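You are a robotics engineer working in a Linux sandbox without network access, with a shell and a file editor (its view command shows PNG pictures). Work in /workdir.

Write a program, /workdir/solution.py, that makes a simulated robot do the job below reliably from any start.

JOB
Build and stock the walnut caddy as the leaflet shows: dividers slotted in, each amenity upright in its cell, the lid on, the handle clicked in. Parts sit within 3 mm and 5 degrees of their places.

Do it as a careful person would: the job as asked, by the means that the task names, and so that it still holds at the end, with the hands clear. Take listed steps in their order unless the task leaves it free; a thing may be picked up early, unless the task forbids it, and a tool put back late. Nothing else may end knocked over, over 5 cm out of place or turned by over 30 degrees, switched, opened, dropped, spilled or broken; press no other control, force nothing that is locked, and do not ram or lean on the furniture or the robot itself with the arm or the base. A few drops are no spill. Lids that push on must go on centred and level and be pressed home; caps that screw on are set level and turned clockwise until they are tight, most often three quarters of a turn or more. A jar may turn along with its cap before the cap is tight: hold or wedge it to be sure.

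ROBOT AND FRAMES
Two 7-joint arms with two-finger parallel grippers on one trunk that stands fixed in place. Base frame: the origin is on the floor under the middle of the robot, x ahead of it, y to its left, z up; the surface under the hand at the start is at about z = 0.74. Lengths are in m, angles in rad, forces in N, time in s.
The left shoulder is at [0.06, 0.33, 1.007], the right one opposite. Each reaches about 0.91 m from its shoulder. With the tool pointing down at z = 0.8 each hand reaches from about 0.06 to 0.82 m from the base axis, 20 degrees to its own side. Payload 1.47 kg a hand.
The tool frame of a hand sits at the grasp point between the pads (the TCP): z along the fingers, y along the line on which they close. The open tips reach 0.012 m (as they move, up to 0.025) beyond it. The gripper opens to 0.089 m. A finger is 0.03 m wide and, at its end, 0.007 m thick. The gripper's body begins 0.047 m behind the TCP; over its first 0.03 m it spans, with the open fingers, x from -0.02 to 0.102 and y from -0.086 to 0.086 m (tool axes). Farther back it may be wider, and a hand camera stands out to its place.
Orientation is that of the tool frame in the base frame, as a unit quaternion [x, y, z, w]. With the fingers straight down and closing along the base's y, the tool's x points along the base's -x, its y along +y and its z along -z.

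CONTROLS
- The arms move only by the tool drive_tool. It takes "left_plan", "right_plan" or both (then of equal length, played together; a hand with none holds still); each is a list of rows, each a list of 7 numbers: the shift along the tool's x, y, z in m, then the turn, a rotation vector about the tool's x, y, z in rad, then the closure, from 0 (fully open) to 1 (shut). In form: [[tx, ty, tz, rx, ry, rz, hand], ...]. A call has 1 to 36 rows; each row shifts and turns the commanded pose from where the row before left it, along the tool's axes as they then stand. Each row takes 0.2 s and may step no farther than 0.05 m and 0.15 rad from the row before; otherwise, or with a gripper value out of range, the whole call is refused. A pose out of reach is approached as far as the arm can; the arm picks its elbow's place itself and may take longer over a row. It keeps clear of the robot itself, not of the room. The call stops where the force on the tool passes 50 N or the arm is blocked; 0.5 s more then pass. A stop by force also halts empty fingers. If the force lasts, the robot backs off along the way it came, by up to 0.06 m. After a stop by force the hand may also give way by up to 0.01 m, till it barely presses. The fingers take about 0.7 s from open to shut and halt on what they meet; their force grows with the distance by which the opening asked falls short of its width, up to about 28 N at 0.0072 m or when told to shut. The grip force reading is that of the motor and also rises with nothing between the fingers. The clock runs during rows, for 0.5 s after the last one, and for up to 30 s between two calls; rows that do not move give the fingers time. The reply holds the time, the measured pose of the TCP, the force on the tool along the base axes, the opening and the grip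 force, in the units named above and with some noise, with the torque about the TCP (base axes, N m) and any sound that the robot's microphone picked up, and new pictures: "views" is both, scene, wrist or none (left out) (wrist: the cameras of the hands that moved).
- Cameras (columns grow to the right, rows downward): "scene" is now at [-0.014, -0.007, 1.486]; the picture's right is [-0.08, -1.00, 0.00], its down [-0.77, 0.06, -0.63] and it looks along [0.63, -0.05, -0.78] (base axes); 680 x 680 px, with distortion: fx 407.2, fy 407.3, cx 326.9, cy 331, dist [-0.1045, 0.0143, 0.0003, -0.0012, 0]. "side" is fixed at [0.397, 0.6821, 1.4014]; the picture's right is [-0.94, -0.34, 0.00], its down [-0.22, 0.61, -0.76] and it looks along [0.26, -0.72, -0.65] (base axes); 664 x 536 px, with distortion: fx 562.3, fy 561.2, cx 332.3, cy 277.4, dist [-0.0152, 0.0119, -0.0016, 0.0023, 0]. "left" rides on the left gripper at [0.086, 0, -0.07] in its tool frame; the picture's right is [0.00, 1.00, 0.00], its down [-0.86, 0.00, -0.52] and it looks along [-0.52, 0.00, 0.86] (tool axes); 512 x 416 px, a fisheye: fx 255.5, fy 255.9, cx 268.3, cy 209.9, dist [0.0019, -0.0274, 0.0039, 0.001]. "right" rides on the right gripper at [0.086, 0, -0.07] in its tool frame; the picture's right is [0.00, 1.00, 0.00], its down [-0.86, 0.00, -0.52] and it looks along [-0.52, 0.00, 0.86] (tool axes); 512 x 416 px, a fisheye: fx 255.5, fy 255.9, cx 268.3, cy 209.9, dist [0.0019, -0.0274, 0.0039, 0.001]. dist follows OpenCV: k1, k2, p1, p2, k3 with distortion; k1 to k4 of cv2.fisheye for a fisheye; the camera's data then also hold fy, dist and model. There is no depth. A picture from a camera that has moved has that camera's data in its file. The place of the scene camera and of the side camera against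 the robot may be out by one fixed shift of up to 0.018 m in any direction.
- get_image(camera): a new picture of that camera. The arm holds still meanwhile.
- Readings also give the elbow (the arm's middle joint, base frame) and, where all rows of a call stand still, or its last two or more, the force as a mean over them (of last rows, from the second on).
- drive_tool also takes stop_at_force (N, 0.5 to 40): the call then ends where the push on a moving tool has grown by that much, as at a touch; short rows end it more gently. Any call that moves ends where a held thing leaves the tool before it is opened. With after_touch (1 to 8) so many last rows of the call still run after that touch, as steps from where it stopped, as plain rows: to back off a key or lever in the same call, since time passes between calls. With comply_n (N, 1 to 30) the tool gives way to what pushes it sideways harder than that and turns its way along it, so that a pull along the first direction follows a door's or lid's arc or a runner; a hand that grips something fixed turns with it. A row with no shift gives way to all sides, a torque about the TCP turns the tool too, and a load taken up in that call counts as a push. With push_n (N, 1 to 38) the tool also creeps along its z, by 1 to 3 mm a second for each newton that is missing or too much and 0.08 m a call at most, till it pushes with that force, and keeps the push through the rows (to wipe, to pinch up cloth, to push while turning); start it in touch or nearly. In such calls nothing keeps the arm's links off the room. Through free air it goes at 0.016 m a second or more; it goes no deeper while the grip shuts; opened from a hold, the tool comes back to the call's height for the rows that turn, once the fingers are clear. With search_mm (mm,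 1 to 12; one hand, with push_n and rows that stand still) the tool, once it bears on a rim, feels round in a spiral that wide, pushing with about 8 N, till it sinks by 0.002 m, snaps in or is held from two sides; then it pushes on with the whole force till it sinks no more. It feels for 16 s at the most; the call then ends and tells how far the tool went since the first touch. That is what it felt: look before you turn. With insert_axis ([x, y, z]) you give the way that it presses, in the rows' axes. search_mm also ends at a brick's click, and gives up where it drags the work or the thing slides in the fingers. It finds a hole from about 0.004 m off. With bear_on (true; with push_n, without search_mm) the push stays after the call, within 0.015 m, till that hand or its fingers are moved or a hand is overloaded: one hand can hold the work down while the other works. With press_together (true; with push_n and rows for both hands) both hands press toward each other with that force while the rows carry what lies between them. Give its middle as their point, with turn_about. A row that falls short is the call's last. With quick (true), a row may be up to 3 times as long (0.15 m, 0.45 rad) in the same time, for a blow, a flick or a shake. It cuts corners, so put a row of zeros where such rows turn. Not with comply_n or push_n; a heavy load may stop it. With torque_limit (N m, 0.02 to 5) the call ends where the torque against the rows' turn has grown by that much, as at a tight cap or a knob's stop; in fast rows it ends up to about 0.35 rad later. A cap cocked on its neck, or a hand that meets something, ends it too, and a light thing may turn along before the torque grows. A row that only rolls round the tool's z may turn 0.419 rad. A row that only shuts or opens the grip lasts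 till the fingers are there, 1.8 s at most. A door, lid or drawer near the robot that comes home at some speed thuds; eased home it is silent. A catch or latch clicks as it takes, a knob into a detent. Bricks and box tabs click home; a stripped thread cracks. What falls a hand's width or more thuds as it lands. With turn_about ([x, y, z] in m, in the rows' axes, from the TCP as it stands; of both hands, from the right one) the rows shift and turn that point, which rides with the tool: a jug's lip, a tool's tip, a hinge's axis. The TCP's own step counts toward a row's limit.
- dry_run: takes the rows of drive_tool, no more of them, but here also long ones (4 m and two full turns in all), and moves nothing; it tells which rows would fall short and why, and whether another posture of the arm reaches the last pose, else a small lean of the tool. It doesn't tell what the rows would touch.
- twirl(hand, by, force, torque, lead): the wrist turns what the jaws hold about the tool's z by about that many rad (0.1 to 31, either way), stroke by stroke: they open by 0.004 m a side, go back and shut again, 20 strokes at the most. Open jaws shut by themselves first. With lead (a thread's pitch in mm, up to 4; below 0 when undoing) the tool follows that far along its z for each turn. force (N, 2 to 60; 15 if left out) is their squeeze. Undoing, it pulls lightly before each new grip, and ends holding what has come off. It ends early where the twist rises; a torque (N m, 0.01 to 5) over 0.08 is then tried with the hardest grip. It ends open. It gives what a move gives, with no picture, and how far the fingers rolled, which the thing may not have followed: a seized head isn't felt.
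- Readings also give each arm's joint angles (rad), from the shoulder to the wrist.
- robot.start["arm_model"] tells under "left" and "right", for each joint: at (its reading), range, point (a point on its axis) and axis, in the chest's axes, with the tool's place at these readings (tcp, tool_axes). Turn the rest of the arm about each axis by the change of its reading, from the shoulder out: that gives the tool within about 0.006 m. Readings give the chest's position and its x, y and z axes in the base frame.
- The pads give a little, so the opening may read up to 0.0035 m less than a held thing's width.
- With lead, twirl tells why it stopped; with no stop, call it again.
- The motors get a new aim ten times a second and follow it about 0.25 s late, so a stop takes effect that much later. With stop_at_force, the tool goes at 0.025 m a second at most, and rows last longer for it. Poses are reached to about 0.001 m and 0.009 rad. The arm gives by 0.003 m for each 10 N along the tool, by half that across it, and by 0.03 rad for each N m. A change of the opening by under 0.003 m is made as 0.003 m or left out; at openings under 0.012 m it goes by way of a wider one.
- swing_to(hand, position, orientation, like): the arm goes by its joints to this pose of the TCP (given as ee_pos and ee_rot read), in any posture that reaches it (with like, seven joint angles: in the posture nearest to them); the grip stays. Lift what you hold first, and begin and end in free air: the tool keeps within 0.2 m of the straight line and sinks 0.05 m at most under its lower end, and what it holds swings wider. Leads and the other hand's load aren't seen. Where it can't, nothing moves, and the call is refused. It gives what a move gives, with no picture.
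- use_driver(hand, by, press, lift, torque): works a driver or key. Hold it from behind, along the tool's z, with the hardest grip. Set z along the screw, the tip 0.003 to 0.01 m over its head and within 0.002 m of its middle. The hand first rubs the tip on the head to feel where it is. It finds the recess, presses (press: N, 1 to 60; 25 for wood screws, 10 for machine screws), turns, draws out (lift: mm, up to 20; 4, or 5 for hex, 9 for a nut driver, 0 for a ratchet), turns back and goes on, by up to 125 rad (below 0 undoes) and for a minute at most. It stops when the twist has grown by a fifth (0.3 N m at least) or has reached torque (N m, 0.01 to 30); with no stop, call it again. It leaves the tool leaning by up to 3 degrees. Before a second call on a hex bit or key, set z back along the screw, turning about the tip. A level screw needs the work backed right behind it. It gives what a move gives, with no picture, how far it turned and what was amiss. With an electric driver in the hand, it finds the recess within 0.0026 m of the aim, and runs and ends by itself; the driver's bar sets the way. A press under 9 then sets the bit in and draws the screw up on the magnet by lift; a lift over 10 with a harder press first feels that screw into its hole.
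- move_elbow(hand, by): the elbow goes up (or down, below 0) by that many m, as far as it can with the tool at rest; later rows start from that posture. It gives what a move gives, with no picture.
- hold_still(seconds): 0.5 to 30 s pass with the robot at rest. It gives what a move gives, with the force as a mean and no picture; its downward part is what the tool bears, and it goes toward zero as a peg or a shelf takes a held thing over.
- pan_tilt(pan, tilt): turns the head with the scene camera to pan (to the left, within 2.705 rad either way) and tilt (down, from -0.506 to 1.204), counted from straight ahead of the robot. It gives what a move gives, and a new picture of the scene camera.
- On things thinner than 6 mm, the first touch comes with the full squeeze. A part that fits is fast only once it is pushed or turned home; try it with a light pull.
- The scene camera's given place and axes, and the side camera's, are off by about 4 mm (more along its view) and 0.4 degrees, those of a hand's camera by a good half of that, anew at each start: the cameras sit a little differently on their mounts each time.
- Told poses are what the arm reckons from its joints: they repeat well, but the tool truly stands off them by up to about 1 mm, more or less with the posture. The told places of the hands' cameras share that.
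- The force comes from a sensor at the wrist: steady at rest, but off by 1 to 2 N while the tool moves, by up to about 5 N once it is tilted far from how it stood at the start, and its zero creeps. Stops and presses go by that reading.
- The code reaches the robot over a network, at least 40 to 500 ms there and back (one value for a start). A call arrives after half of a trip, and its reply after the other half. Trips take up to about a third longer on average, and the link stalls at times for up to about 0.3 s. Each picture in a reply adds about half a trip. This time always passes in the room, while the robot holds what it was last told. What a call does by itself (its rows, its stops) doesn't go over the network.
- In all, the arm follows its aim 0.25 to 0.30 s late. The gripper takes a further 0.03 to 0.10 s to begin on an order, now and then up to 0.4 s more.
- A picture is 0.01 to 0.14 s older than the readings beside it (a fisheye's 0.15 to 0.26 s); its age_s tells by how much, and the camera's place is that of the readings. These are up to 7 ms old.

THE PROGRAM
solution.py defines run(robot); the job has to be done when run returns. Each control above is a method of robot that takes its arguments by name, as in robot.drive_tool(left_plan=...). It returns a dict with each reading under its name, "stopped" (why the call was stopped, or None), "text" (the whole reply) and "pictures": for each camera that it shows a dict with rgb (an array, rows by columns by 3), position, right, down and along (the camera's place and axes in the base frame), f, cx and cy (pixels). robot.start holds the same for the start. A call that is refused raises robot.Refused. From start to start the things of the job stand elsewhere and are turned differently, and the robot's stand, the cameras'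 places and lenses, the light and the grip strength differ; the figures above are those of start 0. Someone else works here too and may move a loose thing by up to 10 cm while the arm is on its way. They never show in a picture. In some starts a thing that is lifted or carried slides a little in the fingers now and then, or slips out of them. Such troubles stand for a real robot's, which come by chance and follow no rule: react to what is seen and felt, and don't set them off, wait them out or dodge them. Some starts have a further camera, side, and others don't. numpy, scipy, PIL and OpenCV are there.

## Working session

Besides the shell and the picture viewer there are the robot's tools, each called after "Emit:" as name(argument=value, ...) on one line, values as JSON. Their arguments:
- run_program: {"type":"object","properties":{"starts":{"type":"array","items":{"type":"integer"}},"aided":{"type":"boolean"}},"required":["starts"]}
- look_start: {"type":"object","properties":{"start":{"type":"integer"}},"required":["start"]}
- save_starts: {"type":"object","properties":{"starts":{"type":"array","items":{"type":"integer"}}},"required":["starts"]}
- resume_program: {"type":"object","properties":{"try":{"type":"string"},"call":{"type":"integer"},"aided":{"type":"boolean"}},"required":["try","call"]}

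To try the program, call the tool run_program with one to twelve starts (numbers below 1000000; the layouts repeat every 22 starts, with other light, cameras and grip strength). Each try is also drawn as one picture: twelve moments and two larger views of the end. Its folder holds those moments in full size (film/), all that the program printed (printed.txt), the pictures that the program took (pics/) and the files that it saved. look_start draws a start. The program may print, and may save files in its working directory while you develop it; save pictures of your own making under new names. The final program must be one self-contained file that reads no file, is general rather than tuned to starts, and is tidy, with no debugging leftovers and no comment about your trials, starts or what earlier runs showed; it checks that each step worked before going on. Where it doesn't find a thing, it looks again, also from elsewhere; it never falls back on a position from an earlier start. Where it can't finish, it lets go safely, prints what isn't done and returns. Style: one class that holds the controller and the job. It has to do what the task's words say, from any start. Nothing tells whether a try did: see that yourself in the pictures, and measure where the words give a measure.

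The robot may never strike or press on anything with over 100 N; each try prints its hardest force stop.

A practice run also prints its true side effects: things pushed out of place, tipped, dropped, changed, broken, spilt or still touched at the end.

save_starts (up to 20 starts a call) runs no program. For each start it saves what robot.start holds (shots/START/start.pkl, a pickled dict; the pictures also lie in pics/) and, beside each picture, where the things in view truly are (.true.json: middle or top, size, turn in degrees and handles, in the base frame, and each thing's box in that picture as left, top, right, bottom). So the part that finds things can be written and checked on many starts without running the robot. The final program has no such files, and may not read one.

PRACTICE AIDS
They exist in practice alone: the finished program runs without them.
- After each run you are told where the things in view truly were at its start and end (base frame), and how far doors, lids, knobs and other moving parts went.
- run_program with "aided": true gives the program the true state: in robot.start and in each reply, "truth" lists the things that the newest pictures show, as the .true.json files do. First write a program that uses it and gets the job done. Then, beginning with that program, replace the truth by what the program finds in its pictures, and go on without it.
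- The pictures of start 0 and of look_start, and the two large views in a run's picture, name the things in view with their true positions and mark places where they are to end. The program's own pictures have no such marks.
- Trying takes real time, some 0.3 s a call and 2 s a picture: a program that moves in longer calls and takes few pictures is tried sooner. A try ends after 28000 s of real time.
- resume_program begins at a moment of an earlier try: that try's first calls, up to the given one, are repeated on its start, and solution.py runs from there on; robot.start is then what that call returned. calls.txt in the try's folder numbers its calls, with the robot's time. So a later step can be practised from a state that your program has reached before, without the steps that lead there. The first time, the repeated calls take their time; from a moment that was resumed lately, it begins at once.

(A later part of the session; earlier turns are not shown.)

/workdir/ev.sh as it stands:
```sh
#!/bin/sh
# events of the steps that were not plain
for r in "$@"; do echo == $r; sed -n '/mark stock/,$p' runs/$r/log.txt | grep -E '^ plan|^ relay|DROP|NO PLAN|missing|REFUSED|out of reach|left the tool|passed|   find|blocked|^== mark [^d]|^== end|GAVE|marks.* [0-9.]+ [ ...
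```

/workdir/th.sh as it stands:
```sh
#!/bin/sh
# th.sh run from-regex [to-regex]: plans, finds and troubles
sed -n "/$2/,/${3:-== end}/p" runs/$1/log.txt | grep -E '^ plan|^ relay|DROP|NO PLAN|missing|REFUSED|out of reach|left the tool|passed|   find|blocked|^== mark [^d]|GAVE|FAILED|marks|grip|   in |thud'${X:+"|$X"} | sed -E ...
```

Emit:
run_program(starts=[126,110,111,112,114,119,121,123,124,127,129], aided=false)

```text
start 126: the program ran to its end; ended at 1285 s after 538 calls; force stops 0; side effects: none; picture: runs/025_start126/film.png
truly, at the start (base frame, m): long divider middle [0.68, 0.035, 0.767], turned -90.0 degrees; long divider middle [0.718, 0.035, 0.767], turned -90.0 degrees; short divider middle [0.605, 0.345, 0.767], turned 0.0 degrees; short divider middle [0.605, 0.3, 0.767], turned 0.0 degrees; short divider middle [0.605, 0.255, 0.767], turned 0.0 degrees; mouth rinse middle [0.825, -0.249, 0.757], turned 90.0 degrees; hair balm middle [0.742, -0.105, 0.798], turned -107.0 degrees; bath foam middle [0.65, -0.272, 0.798], turned -80.0 degrees; hand cream middle [0.708, -0.199, 0.798], turned -35.0 degrees; sewing kit carton middle [0.712, -0.287, 0.785], turned -93.0 degrees; shoe sponge carton middle [0.65, -0.2, 0.785], turned -92.0 degrees; cotton buds carton middle [0.569, -0.2, 0.785], turned -87.0 degrees; shaving foam carton middle [0.65, -0.128, 0.785], turned -82.0 degrees; face scrub pot middle [0.41, -0.266, 0.758], turned 100.0 degrees; body butter pot middle [0.392, -0.21, 0.763], turned -175.0 degrees; foot soak pot middle [0.58, -0.262, 0.775], turned -128.0 degrees
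truly, at the end (base frame, m): long divider middle [0.532, 0.055, 0.777], turned -90.0 degrees; long divider middle [0.584, 0.055, 0.777], turned -90.0 degrees; short divider middle [0.558, 0.108, 0.777], turned 0.0 degrees; short divider middle [0.558, 0.055, 0.777], turned 0.0 degrees; short divider middle [0.558, 0.003, 0.777], turned 0.0 degrees; mouth rinse middle [0.609, 0.133, 0.808], turned 108.0 degrees; hair balm middle [0.611, 0.082, 0.808], turned -92.0 degrees; bath foam middle [0.611, 0.03, 0.808], turned -50.0 degrees; hand cream middle [0.61, -0.023, 0.808], turned -20.0 degrees; sewing kit carton middle [0.556, 0.133, 0.795], turned 0.0 degrees; shoe sponge carton middle [0.558, 0.082, 0.795], turned -90.0 degrees; cotton buds carton middle [0.557, 0.03, 0.795], turned -90.0 degrees; shaving foam carton middle [0.557, -0.022, 0.795], turned -90.0 degrees; face scrub pot middle [0.507, 0.134, 0.785], turned -71.0 degrees; body butter pot middle [0.507, 0.081, 0.785], turned -162.0 degrees; foot soak pot middle [0.507, 0.029, 0.785], turned -99.0 degrees
done [1, 1, 1, 1, 1, 5, 1, 1, 1, 1, 1, 1, 1, 1, 3, 1, 1, 1, 1]

start 110: the program ran to its end; ended at 1160 s after 503 calls; force stops 0; side effects: none; picture: runs/025_start110/film.png
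truly, at the start (base frame, m): long divider middle [0.68, 0.035, 0.767], turned -90.0 degrees; long divider middle [0.718, 0.035, 0.767], turned -90.0 degrees; short divider middle [0.605, 0.345, 0.767], turned 0.0 degrees; short divider middle [0.605, 0.3, 0.767], turned 0.0 degrees; short divider middle [0.605, 0.255, 0.767], turned 0.0 degrees; mouth rinse middle [0.731, -0.272, 0.798], turned -110.0 degrees; hair balm middle [0.731, -0.128, 0.798], turned -95.0 degrees; bath foam middle [0.655, -0.293, 0.798], turned 106.0 degrees; hand cream middle [0.731, -0.2, 0.798], turned -65.0 degrees; sewing kit carton middle [0.569, -0.272, 0.785], turned -97.0 degrees; shoe sponge carton middle [0.65, -0.2, 0.785], turned -92.0 degrees; cotton buds carton middle [0.569, -0.2, 0.785], turned -87.0 degrees; shaving foam carton middle [0.65, -0.128, 0.785], turned -82.0 degrees; face scrub pot middle [0.509, -0.252, 0.775], turned -52.0 degrees; body butter pot middle [0.428, -0.223, 0.763], turned -104.0 degrees; foot soak pot middle [0.569, -0.128, 0.775], turned -90.0 degrees
truly, at the end (base frame, m): long divider middle [0.532, 0.055, 0.777], turned -90.0 degrees; long divider middle [0.584, 0.055, 0.777], turned -90.0 degrees; short divider middle [0.557, 0.108, 0.777], turned 0.0 degrees; short divider middle [0.558, 0.056, 0.777], turned 0.0 degrees; short divider middle [0.557, 0.003, 0.777], turned 0.0 degrees; mouth rinse middle [0.609, 0.134, 0.808], turned -80.0 degrees; hair balm middle [0.608, 0.082, 0.808], turned -66.0 degrees; bath foam middle [0.611, 0.029, 0.808], turned 134.0 degrees; hand cream middle [0.61, -0.023, 0.808], turned -50.0 degrees; sewing kit carton middle [0.559, 0.132, 0.795], turned 0.0 degrees; shoe sponge carton middle [0.559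, 0.081, 0.795], turned -90.0 degrees; cotton buds carton middle [0.557, 0.029, 0.795], turned -90.0 degrees; shaving foam carton middle [0.558, -0.022, 0.795], turned -90.0 degrees; face scrub pot middle [0.507, 0.133, 0.785], turned -22.0 degrees; body butter pot middle [0.507, 0.08, 0.785], turned -76.0 degrees; foot soak pot middle [0.506, 0.03, 0.785], turned -76.0 degrees
done [1, 1, 1, 1, 1, 2, 2, 2, 1, 1, 1, 1, 1, 1, 1, 3, 1, 1, 1]

start 111: the program ran to its end; ended at 1109 s after 497 calls; force stops 0; side effects: none; picture: runs/025_start111/film.png
truly, at the start (base frame, m): long divider middle [0.68, -0.065, 0.767], turned -90.0 degrees; long divider middle [0.718, -0.065, 0.767], turned -90.0 degrees; short divider middle [0.605, 0.245, 0.767], turned 0.0 degrees; short divider middle [0.605, 0.2, 0.767], turned 0.0 degrees; short divider middle [0.605, 0.155, 0.767], turned 0.0 degrees; mouth rinse middle [0.838, -0.398, 0.757], turned -91.0 degrees; hair balm middle [0.712, -0.206, 0.798], turned 144.0 degrees; bath foam middle [0.687, -0.48, 0.756], turned -4.0 degrees; hand cream middle [0.834, -0.314, 0.756], turned -87.0 degrees; sewing kit carton middle [0.569, -0.372, 0.785], turned -97.0 degrees; shoe sponge carton middle [0.65, -0.3, 0.785], turned -92.0 degrees; cotton buds carton middle [0.569, -0.3, 0.785], turned -87.0 degrees; shaving foam carton middle [0.609, -0.229, 0.785], turned -57.0 degrees; face scrub pot middle [0.46, -0.349, 0.775], turned 78.0 degrees; body butter pot middle [0.402, -0.412, 0.763], turned -134.0 degrees; foot soak pot middle [0.631, -0.393, 0.775], turned 68.0 degrees
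truly, at the end (base frame, m): long divider middle [0.532, -0.045, 0.777], turned -90.0 degrees; long divider middle [0.584, -0.045, 0.777], turned -90.0 degrees; short divider middle [0.558, 0.007, 0.777], turned 0.0 degrees; short divider middle [0.558, -0.045, 0.777], turned 0.0 degrees; short divider middle [0.558, -0.097, 0.777], turned 0.0 degrees; mouth rinse middle [0.61, 0.033, 0.808], turned 19.0 degrees; hair balm middle [0.61, -0.018, 0.808], turned 158.0 degrees; bath foam middle [0.61, -0.071, 0.808], turned 142.0 degrees; hand cream middle [0.611, -0.122, 0.808], turned -127.0 degrees; sewing kit carton middle [0.558, 0.032, 0.795], turned 0.0 degrees; shoe sponge carton middle [0.558, -0.019, 0.795], turned -90.0 degrees; cotton buds carton middle [0.557, -0.072, 0.795], turned -90.0 degrees; shaving foam carton middle [0.558, -0.122, 0.795], turned -90.0 degrees; face scrub pot middle [0.506, 0.033, 0.785], turned 123.0 degrees; body butter pot middle [0.506, -0.02, 0.785], turned -89.0 degrees; foot soak pot middle [0.505, -0.072, 0.785], turned 100.0 degrees
done [1, 1, 1, 1, 1, 2, 1, 1, 3, 1, 1, 1, 1, 1, 1, 1, 1, 1, 1]

start 112: the program ran to its end; ended at 1821 s after 833 calls; force stops 0; side effects: none; picture: runs/025_start112/film.png
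truly, at the start (base frame, m): long divider middle [0.68, 0.085, 0.767], turned -90.0 degrees; long divider middle [0.718, 0.085, 0.767], turned -90.0 degrees; short divider middle [0.605, 0.395, 0.767], turned 0.0 degrees; short divider middle [0.605, 0.35, 0.767], turned 0.0 degrees; short divider middle [0.605, 0.305, 0.767], turned 0.0 degrees; mouth rinse middle [0.844, -0.311, 0.756], turned 93.0 degrees; hair balm middle [0.731, -0.078, 0.798], turned -95.0 degrees; bath foam middle [0.677, -0.207, 0.798], turned -84.0 degrees; hand cream middle [0.761, -0.178, 0.798], turned -25.0 degrees; sewing kit carton middle [0.592, -0.215, 0.785], turned -101.0 degrees; shoe sponge carton middle [0.65, -0.15, 0.785], turned -92.0 degrees; cotton buds carton middle [0.569, -0.15, 0.785], turned -87.0 degrees; shaving foam carton middle [0.671, -0.084, 0.785], turned 128.0 degrees; face scrub pot middle [0.535, -0.242, 0.775], turned 167.0 degrees; body butter pot middle [0.431, -0.233, 0.763], turned -107.0 degrees; foot soak pot middle [0.569, -0.078, 0.775], turned -90.0 degrees
truly, at the end (base frame, m): long divider middle [0.531, 0.106, 0.777], turned -90.0 degrees; long divider middle [0.583, 0.106, 0.777], turned -90.0 degrees; short divider middle [0.557, 0.158, 0.777], turned 0.0 degrees; short divider middle [0.557, 0.106, 0.777], turned 0.0 degrees; short divider middle [0.557, 0.054, 0.777], turned 0.0 degrees; mouth rinse middle [0.609, 0.185, 0.808], turned 85.0 degrees; hair balm middle [0.608, 0.131, 0.808], turned -79.0 degrees; bath foam middle [0.608, 0.08, 0.808], turned -54.0 degrees; hand cream middle [0.607, 0.028, 0.808], turned -9.0 degrees; sewing kit carton middle [0.556, 0.184, 0.795], turned 0.0 degrees; shoe sponge carton middle [0.556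, 0.132, 0.795], turned -90.0 degrees; cotton buds carton middle [0.556, 0.08, 0.795], turned -90.0 degrees; shaving foam carton middle [0.556, 0.028, 0.795], turned 90.0 degrees; face scrub pot middle [0.505, 0.185, 0.785], turned -164.0 degrees; body butter pot middle [0.505, 0.132, 0.785], turned -78.0 degrees; foot soak pot middle [0.505, 0.08, 0.785], turned -78.0 degrees
done [1, 1, 1, 6, 2, 5, 3, 1, 1, 1, 1, 1, 1, 1, 1, 1, 1, 1, 1]

start 114: the program ran to its end; ended at 1140 s after 432 calls; force stops 0; side effects: none; picture: runs/025_start114/film.png
truly, at the start (base frame, m): long divider middle [0.68, 0.135, 0.767], turned -90.0 degrees; long divider middle [0.718, 0.135, 0.767], turned -90.0 degrees; short divider middle [0.605, 0.445, 0.767], turned 0.0 degrees; short divider middle [0.605, 0.4, 0.767], turned 0.0 degrees; short divider middle [0.605, 0.355, 0.767], turned 0.0 degrees; mouth rinse middle [0.731, -0.199, 0.798], turned -1.0 degrees; hair balm middle [0.659, -0.034, 0.798], turned -11.0 degrees; bath foam middle [0.628, -0.172, 0.798], turned -51.0 degrees; hand cream middle [0.725, -0.118, 0.798], turned 100.0 degrees; sewing kit carton middle [0.569, -0.172, 0.785], turned -97.0 degrees; shoe sponge carton middle [0.65, -0.1, 0.785], turned -92.0 degrees; cotton buds carton middle [0.569, -0.1, 0.785], turned -87.0 degrees; shaving foam carton middle [0.691, 0.293, 0.785], turned 175.0 degrees; face scrub pot middle [0.511, -0.014, 0.775], turned -9.0 degrees; body butter pot middle [0.404, -0.173, 0.763], turned -62.0 degrees; foot soak pot middle [0.569, -0.028, 0.775], turned -90.0 degrees
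truly, at the end (base frame, m): long divider middle [0.532, 0.155, 0.777], turned -90.0 degrees; long divider middle [0.584, 0.155, 0.777], turned -90.0 degrees; short divider middle [0.558, 0.207, 0.777], turned 0.0 degrees; short divider middle [0.559, 0.155, 0.777], turned 0.0 degrees; short divider middle [0.558, 0.103, 0.777], turned 0.0 degrees; mouth rinse middle [0.61, 0.233, 0.808], turned 43.0 degrees; hair balm middle [0.61, 0.18, 0.808], turned 4.0 degrees; bath foam middle [0.611, 0.13, 0.808], turned -22.0 degrees; hand cream middle [0.612, 0.077, 0.808], turned 115.0 degrees; sewing kit carton middle [0.558, 0.233, 0.795], turned -90.0 degrees; shoe sponge carton middle [0.559, 0.181, 0.795], turned -90.0 degrees; cotton buds carton middle [0.559, 0.13, 0.795], turned -90.0 degrees; shaving foam carton middle [0.558, 0.077, 0.795], turned 90.0 degrees; face scrub pot middle [0.505, 0.232, 0.785], turned 20.0 degrees; body butter pot middle [0.507, 0.181, 0.785], turned -32.0 degrees; foot soak pot middle [0.506, 0.129, 0.785], turned -76.0 degrees
done [1, 1, 1, 1, 1, 1, 1, 1, 1, 1, 1, 1, 1, 1, 1, 1, 1, 1, 1]

start 119: the program ran to its end; ended at 1166 s after 532 calls; force stops 0; side effects: none; picture: runs/025_start119/film.png
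truly, at the start (base frame, m): long divider middle [0.68, 0.035, 0.767], turned -90.0 degrees; long divider middle [0.718, 0.035, 0.767], turned -90.0 degrees; short divider middle [0.605, 0.345, 0.767], turned 0.0 degrees; short divider middle [0.605, 0.3, 0.767], turned 0.0 degrees; short divider middle [0.605, 0.255, 0.767], turned 0.0 degrees; mouth rinse middle [0.759, -0.287, 0.798], turned 115.0 degrees; hair balm middle [0.731, -0.128, 0.798], turned -95.0 degrees; bath foam middle [0.684, -0.279, 0.798], turned 9.0 degrees; hand cream middle [0.755, -0.196, 0.798], turned 0.0 degrees; sewing kit carton middle [0.585, -0.303, 0.785], turned 178.0 degrees; shoe sponge carton middle [0.631, -0.209, 0.785], turned -43.0 degrees; cotton buds carton middle [0.569, -0.2, 0.785], turned -87.0 degrees; shaving foam carton middle [0.65, -0.128, 0.785], turned -82.0 degrees; face scrub pot middle [0.464, -0.221, 0.775], turned 30.0 degrees; body butter pot middle [0.404, -0.091, 0.763], turned 111.0 degrees; foot soak pot middle [0.569, -0.128, 0.775], turned -90.0 degrees
truly, at the end (base frame, m): long divider middle [0.532, 0.055, 0.777], turned -90.0 degrees; long divider middle [0.584, 0.055, 0.777], turned -90.0 degrees; short divider middle [0.558, 0.107, 0.777], turned 0.0 degrees; short divider middle [0.558, 0.055, 0.777], turned 0.0 degrees; short divider middle [0.558, 0.003, 0.777], turned 0.0 degrees; mouth rinse middle [0.61, 0.134, 0.808], turned 144.0 degrees; hair balm middle [0.611, 0.081, 0.808], turned -66.0 degrees; bath foam middle [0.611, 0.03, 0.808], turned 39.0 degrees; hand cream middle [0.611, -0.024, 0.808], turned 15.0 degrees; sewing kit carton middle [0.558, 0.133, 0.795], turned -90.0 degrees; shoe sponge carton middle [0.559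, 0.081, 0.795], turned 0.0 degrees; cotton buds carton middle [0.558, 0.029, 0.795], turned -90.0 degrees; shaving foam carton middle [0.558, -0.022, 0.795], turned -90.0 degrees; face scrub pot middle [0.506, 0.133, 0.785], turned 59.0 degrees; body butter pot middle [0.507, 0.08, 0.785], turned 144.0 degrees; foot soak pot middle [0.507, 0.029, 0.785], turned -77.0 degrees
done [1, 1, 1, 1, 1, 1, 1, 2, 1, 1, 1, 1, 1, 1, 1, 2, 1, 3, 1]

start 121: the program ran to its end; ended at 1037 s after 495 calls; force stops 0; side effects: none; picture: runs/025_start121/film.png
truly, at the start (base frame, m): long divider middle [0.68, -0.065, 0.767], turned -90.0 degrees; long divider middle [0.718, -0.065, 0.767], turned -90.0 degrees; short divider middle [0.605, 0.245, 0.767], turned 0.0 degrees; short divider middle [0.605, 0.2, 0.767], turned 0.0 degrees; short divider middle [0.605, 0.155, 0.767], turned 0.0 degrees; mouth rinse middle [0.715, -0.399, 0.798], turned -91.0 degrees; hair balm middle [0.697, 0.108, 0.798], turned 180.0 degrees; bath foam middle [0.65, -0.372, 0.798], turned -80.0 degrees; hand cream middle [0.731, -0.3, 0.798], turned -65.0 degrees; sewing kit carton middle [0.569, -0.372, 0.785], turned -97.0 degrees; shoe sponge carton middle [0.642, -0.292, 0.785], turned -106.0 degrees; cotton buds carton middle [0.569, -0.3, 0.785], turned -87.0 degrees; shaving foam carton middle [0.721, -0.229, 0.785], turned 83.0 degrees; face scrub pot middle [0.413, -0.365, 0.763], turned 67.0 degrees; body butter pot middle [0.394, -0.201, 0.763], turned -94.0 degrees; foot soak pot middle [0.569, -0.228, 0.775], turned -90.0 degrees
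truly, at the end (base frame, m): long divider middle [0.533, -0.045, 0.777], turned -90.0 degrees; long divider middle [0.585, -0.045, 0.777], turned -90.0 degrees; short divider middle [0.558, 0.007, 0.777], turned 0.0 degrees; short divider middle [0.558, -0.045, 0.777], turned 0.0 degrees; short divider middle [0.559, -0.097, 0.777], turned 0.0 degrees; mouth rinse middle [0.61, 0.033, 0.808], turned -59.0 degrees; hair balm middle [0.61, -0.02, 0.808], turned 180.0 degrees; bath foam middle [0.611, -0.07, 0.808], turned -48.0 degrees; hand cream middle [0.612, -0.121, 0.808], turned -50.0 degrees; sewing kit carton middle [0.559, 0.033, 0.795], turned 0.0 degrees; shoe sponge carton middle [0.559, -0.018, 0.795], turned -90.0 degrees; cotton buds carton middle [0.559, -0.072, 0.795], turned -90.0 degrees; shaving foam carton middle [0.559, -0.123, 0.795], turned 90.0 degrees; face scrub pot middle [0.507, 0.033, 0.785], turned 113.0 degrees; body butter pot middle [0.506, -0.019, 0.785], turned -79.0 degrees; foot soak pot middle [0.507, -0.071, 0.785], turned -76.0 degrees
done [1, 1, 1, 1, 1, 2, 1, 1, 1, 1, 1, 1, 1, 1, 1, 1, 1, 1, 2]

start 123: the program ran to its end; ended at 1151 s after 493 calls; force stops 0; side effects: none; picture: runs/025_start123/film.png
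truly, at the start (base frame, m): long divider middle [0.68, 0.035, 0.767], turned -90.0 degrees; long divider middle [0.718, 0.035, 0.767], turned -90.0 degrees; short divider middle [0.605, 0.345, 0.767], turned 0.0 degrees; short divider middle [0.605, 0.3, 0.767], turned 0.0 degrees; short divider middle [0.605, 0.255, 0.767], turned 0.0 degrees; mouth rinse middle [0.704, -0.36, 0.756], turned 1.0 degrees; hair balm middle [0.731, -0.128, 0.798], turned -95.0 degrees; bath foam middle [0.629, -0.357, 0.756], turned -4.0 degrees; hand cream middle [0.752, -0.214, 0.798], turned 108.0 degrees; sewing kit carton middle [0.575, -0.256, 0.785], turned -68.0 degrees; shoe sponge carton middle [0.652, -0.236, 0.785], turned 150.0 degrees; cotton buds carton middle [0.569, -0.2, 0.785], turned -87.0 degrees; shaving foam carton middle [0.65, -0.128, 0.785], turned -82.0 degrees; face scrub pot middle [0.552, -0.35, 0.758], turned -176.0 degrees; body butter pot middle [0.4, -0.247, 0.763], turned 120.0 degrees; foot soak pot middle [0.569, -0.128, 0.775], turned -90.0 degrees
truly, at the end (base frame, m): long divider middle [0.533, 0.055, 0.777], turned -90.0 degrees; long divider middle [0.584, 0.055, 0.777], turned -90.0 degrees; short divider middle [0.558, 0.107, 0.777], turned 0.0 degrees; short divider middle [0.558, 0.055, 0.777], turned 0.0 degrees; short divider middle [0.558, 0.003, 0.777], turned 0.0 degrees; mouth rinse middle [0.609, 0.133, 0.808], turned 8.0 degrees; hair balm middle [0.61, 0.08, 0.808], turned -66.0 degrees; bath foam middle [0.61, 0.03, 0.808], turned -156.0 degrees; hand cream middle [0.61, -0.023, 0.808], turned 122.0 degrees; sewing kit carton middle [0.558, 0.133, 0.795], turned 0.0 degrees; shoe sponge carton middle [0.559, 0.081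, 0.795], turned 180.0 degrees; cotton buds carton middle [0.558, 0.028, 0.795], turned -90.0 degrees; shaving foam carton middle [0.557, -0.025, 0.795], turned -91.0 degrees; face scrub pot middle [0.506, 0.133, 0.785], turned -71.0 degrees; body butter pot middle [0.506, 0.081, 0.785], turned 150.0 degrees; foot soak pot middle [0.505, 0.028, 0.785], turned -75.0 degrees
done [1, 1, 1, 1, 1, 1, 1, 1, 1, 1, 1, 1, 1, 2, 2, 1, 1, 1, 1]

start 124: the program ran to its end; ended at 1277 s after 555 calls; force stops 0; side effects: none; picture: runs/025_start124/film.png
truly, at the start (base frame, m): long divider middle [0.73, 0.135, 0.767], turned -90.0 degrees; long divider middle [0.768, 0.135, 0.767], turned -90.0 degrees; short divider middle [0.655, 0.445, 0.767], turned 0.0 degrees; short divider middle [0.655, 0.4, 0.767], turned 0.0 degrees; short divider middle [0.655, 0.355, 0.767], turned 0.0 degrees; mouth rinse middle [0.744, -0.277, 0.756], turned -3.0 degrees; hair balm middle [0.781, -0.028, 0.798], turned -95.0 degrees; bath foam middle [0.686, -0.262, 0.756], turned -177.0 degrees; hand cream middle [0.872, -0.124, 0.757], turned 92.0 degrees; sewing kit carton middle [0.619, -0.172, 0.785], turned -97.0 degrees; shoe sponge carton middle [0.687, -0.117, 0.785], turned -159.0 degrees; cotton buds carton middle [0.619, -0.1, 0.785], turned -87.0 degrees; shaving foam carton middle [0.698, -0.017, 0.785], turned -71.0 degrees; face scrub pot middle [0.443, -0.114, 0.763], turned 12.0 degrees; body butter pot middle [0.518, -0.192, 0.775], turned 10.0 degrees; foot soak pot middle [0.619, -0.028, 0.775], turned -90.0 degrees
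truly, at the end (base frame, m): long divider middle [0.582, 0.155, 0.777], turned -90.0 degrees; long divider middle [0.634, 0.155, 0.777], turned -90.0 degrees; short divider middle [0.607, 0.207, 0.777], turned 0.0 degrees; short divider middle [0.608, 0.155, 0.777], turned 0.0 degrees; short divider middle [0.607, 0.103, 0.777], turned 0.0 degrees; mouth rinse middle [0.66, 0.234, 0.808], turned 127.0 degrees; hair balm middle [0.66, 0.181, 0.808], turned -80.0 degrees; bath foam middle [0.659, 0.129, 0.808], turned -143.0 degrees; hand cream middle [0.66, 0.078, 0.808], turned 139.0 degrees; sewing kit carton middle [0.609, 0.233, 0.795], turned -90.0 degrees; shoe sponge carton middle [0.608, 0.181, 0.795], turned 180.0 degrees; cotton buds carton middle [0.608, 0.128, 0.795], turned -90.0 degrees; shaving foam carton middle [0.608, 0.077, 0.795], turned 0.0 degrees; face scrub pot middle [0.556, 0.233, 0.785], turned 41.0 degrees; body butter pot middle [0.556, 0.182, 0.785], turned 40.0 degrees; foot soak pot middle [0.555, 0.128, 0.785], turned -78.0 degrees
done [1, 1, 2, 1, 2, 1, 1, 1, 2, 1, 2, 1, 1, 3, 1, 1, 1, 2, 1]

start 127: the program ran to its end; ended at 1475 s after 596 calls; force stops 0; side effects: none; picture: runs/025_start127/film.png
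truly, at the start (base frame, m): long divider middle [0.68, 0.035, 0.767], turned -90.0 degrees; long divider middle [0.718, 0.035, 0.767], turned -90.0 degrees; short divider middle [0.605, 0.345, 0.767], turned 0.0 degrees; short divider middle [0.605, 0.3, 0.767], turned 0.0 degrees; short divider middle [0.605, 0.255, 0.767], turned 0.0 degrees; mouth rinse middle [0.699, -0.276, 0.798], turned -86.0 degrees; hair balm middle [0.724, -0.135, 0.798], turned 71.0 degrees; bath foam middle [0.636, -0.298, 0.798], turned 118.0 degrees; hand cream middle [0.731, -0.2, 0.798], turned -65.0 degrees; sewing kit carton middle [0.569, -0.272, 0.785], turned -97.0 degrees; shoe sponge carton middle [0.823, -0.295, 0.758], turned -19.0 degrees; cotton buds carton middle [0.569, -0.2, 0.785], turned -87.0 degrees; shaving foam carton middle [0.65, -0.128, 0.785], turned -82.0 degrees; face scrub pot middle [0.499, -0.234, 0.775], turned -172.0 degrees; body butter pot middle [0.501, -0.36, 0.758], turned -178.0 degrees; foot soak pot middle [0.569, -0.128, 0.775], turned -90.0 degrees
truly, at the end (base frame, m): long divider middle [0.532, 0.055, 0.777], turned -90.0 degrees; long divider middle [0.584, 0.055, 0.777], turned -90.0 degrees; short divider middle [0.558, 0.107, 0.777], turned 0.0 degrees; short divider middle [0.558, 0.055, 0.777], turned 0.0 degrees; short divider middle [0.558, 0.004, 0.777], turned 0.0 degrees; mouth rinse middle [0.611, 0.132, 0.808], turned -56.0 degrees; hair balm middle [0.611, 0.081, 0.808], turned 101.0 degrees; bath foam middle [0.611, 0.029, 0.808], turned 148.0 degrees; hand cream middle [0.61, -0.022, 0.808], turned -50.0 degrees; sewing kit carton middle [0.559, 0.134, 0.795], turned 0.0 degrees; shoe sponge carton middle [0.559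, 0.081, 0.795], turned -90.0 degrees; cotton buds carton middle [0.558, 0.029, 0.795], turned -90.0 degrees; shaving foam carton middle [0.559, -0.023, 0.795], turned -90.0 degrees; face scrub pot middle [0.508, 0.133, 0.785], turned -143.0 degrees; body butter pot middle [0.506, 0.081, 0.785], turned -117.0 degrees; foot soak pot middle [0.505, 0.03, 0.785], turned -76.0 degrees
done [1, 1, 1, 1, 1, 1, 1, 1, 1, 1, 4, 1, 1, 1, 1, 2, 1, 3, 1]

start 129: the program ran to its end; ended at 1083 s after 511 calls; force stops 0; side effects: none; picture: runs/025_start129/film.png
truly, at the start (base frame, m): long divider middle [0.68, 0.085, 0.767], turned -90.0 degrees; long divider middle [0.718, 0.085, 0.767], turned -90.0 degrees; short divider middle [0.605, 0.395, 0.767], turned 0.0 degrees; short divider middle [0.605, 0.35, 0.767], turned 0.0 degrees; short divider middle [0.605, 0.305, 0.767], turned 0.0 degrees; mouth rinse middle [0.766, -0.244, 0.798], turned -139.0 degrees; hair balm middle [0.731, -0.078, 0.798], turned -95.0 degrees; bath foam middle [0.671, -0.217, 0.798], turned 7.0 degrees; hand cream middle [0.844, -0.166, 0.757], turned 90.0 degrees; sewing kit carton middle [0.6, -0.243, 0.785], turned -91.0 degrees; shoe sponge carton middle [0.674, -0.156, 0.785], turned 99.0 degrees; cotton buds carton middle [0.616, -0.141, 0.785], turned 25.0 degrees; shaving foam carton middle [0.624, -0.054, 0.785], turned 5.0 degrees; face scrub pot middle [0.404, -0.224, 0.758], turned -95.0 degrees; body butter pot middle [0.469, -0.069, 0.775], turned -100.0 degrees; foot soak pot middle [0.569, -0.078, 0.775], turned -90.0 degrees
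truly, at the end (base frame, m): long divider middle [0.532, 0.105, 0.777], turned -90.0 degrees; long divider middle [0.584, 0.105, 0.777], turned -90.0 degrees; short divider middle [0.558, 0.157, 0.777], turned 0.0 degrees; short divider middle [0.558, 0.106, 0.777], turned 0.0 degrees; short divider middle [0.559, 0.053, 0.777], turned 0.0 degrees; mouth rinse middle [0.611, 0.183, 0.808], turned -93.0 degrees; hair balm middle [0.611, 0.132, 0.808], turned -80.0 degrees; bath foam middle [0.61, 0.079, 0.808], turned 35.0 degrees; hand cream middle [0.612, 0.028, 0.808], turned 117.0 degrees; sewing kit carton middle [0.559, 0.184, 0.795], turned 0.0 degrees; shoe sponge carton middle [0.558, 0.132, 0.795], turned 180.0 degrees; cotton buds carton middle [0.558, 0.079, 0.795], turned 0.0 degrees; shaving foam carton middle [0.557, 0.026, 0.795], turned 0.0 degrees; face scrub pot middle [0.506, 0.185, 0.785], turned -61.0 degrees; body butter pot middle [0.506, 0.133, 0.785], turned -84.0 degrees; foot soak pot middle [0.506, 0.078, 0.785], turned -76.0 degrees
done [1, 1, 1, 1, 1, 1, 1, 1, 3, 1, 1, 1, 1, 1, 3, 1, 1, 1, 1]
```

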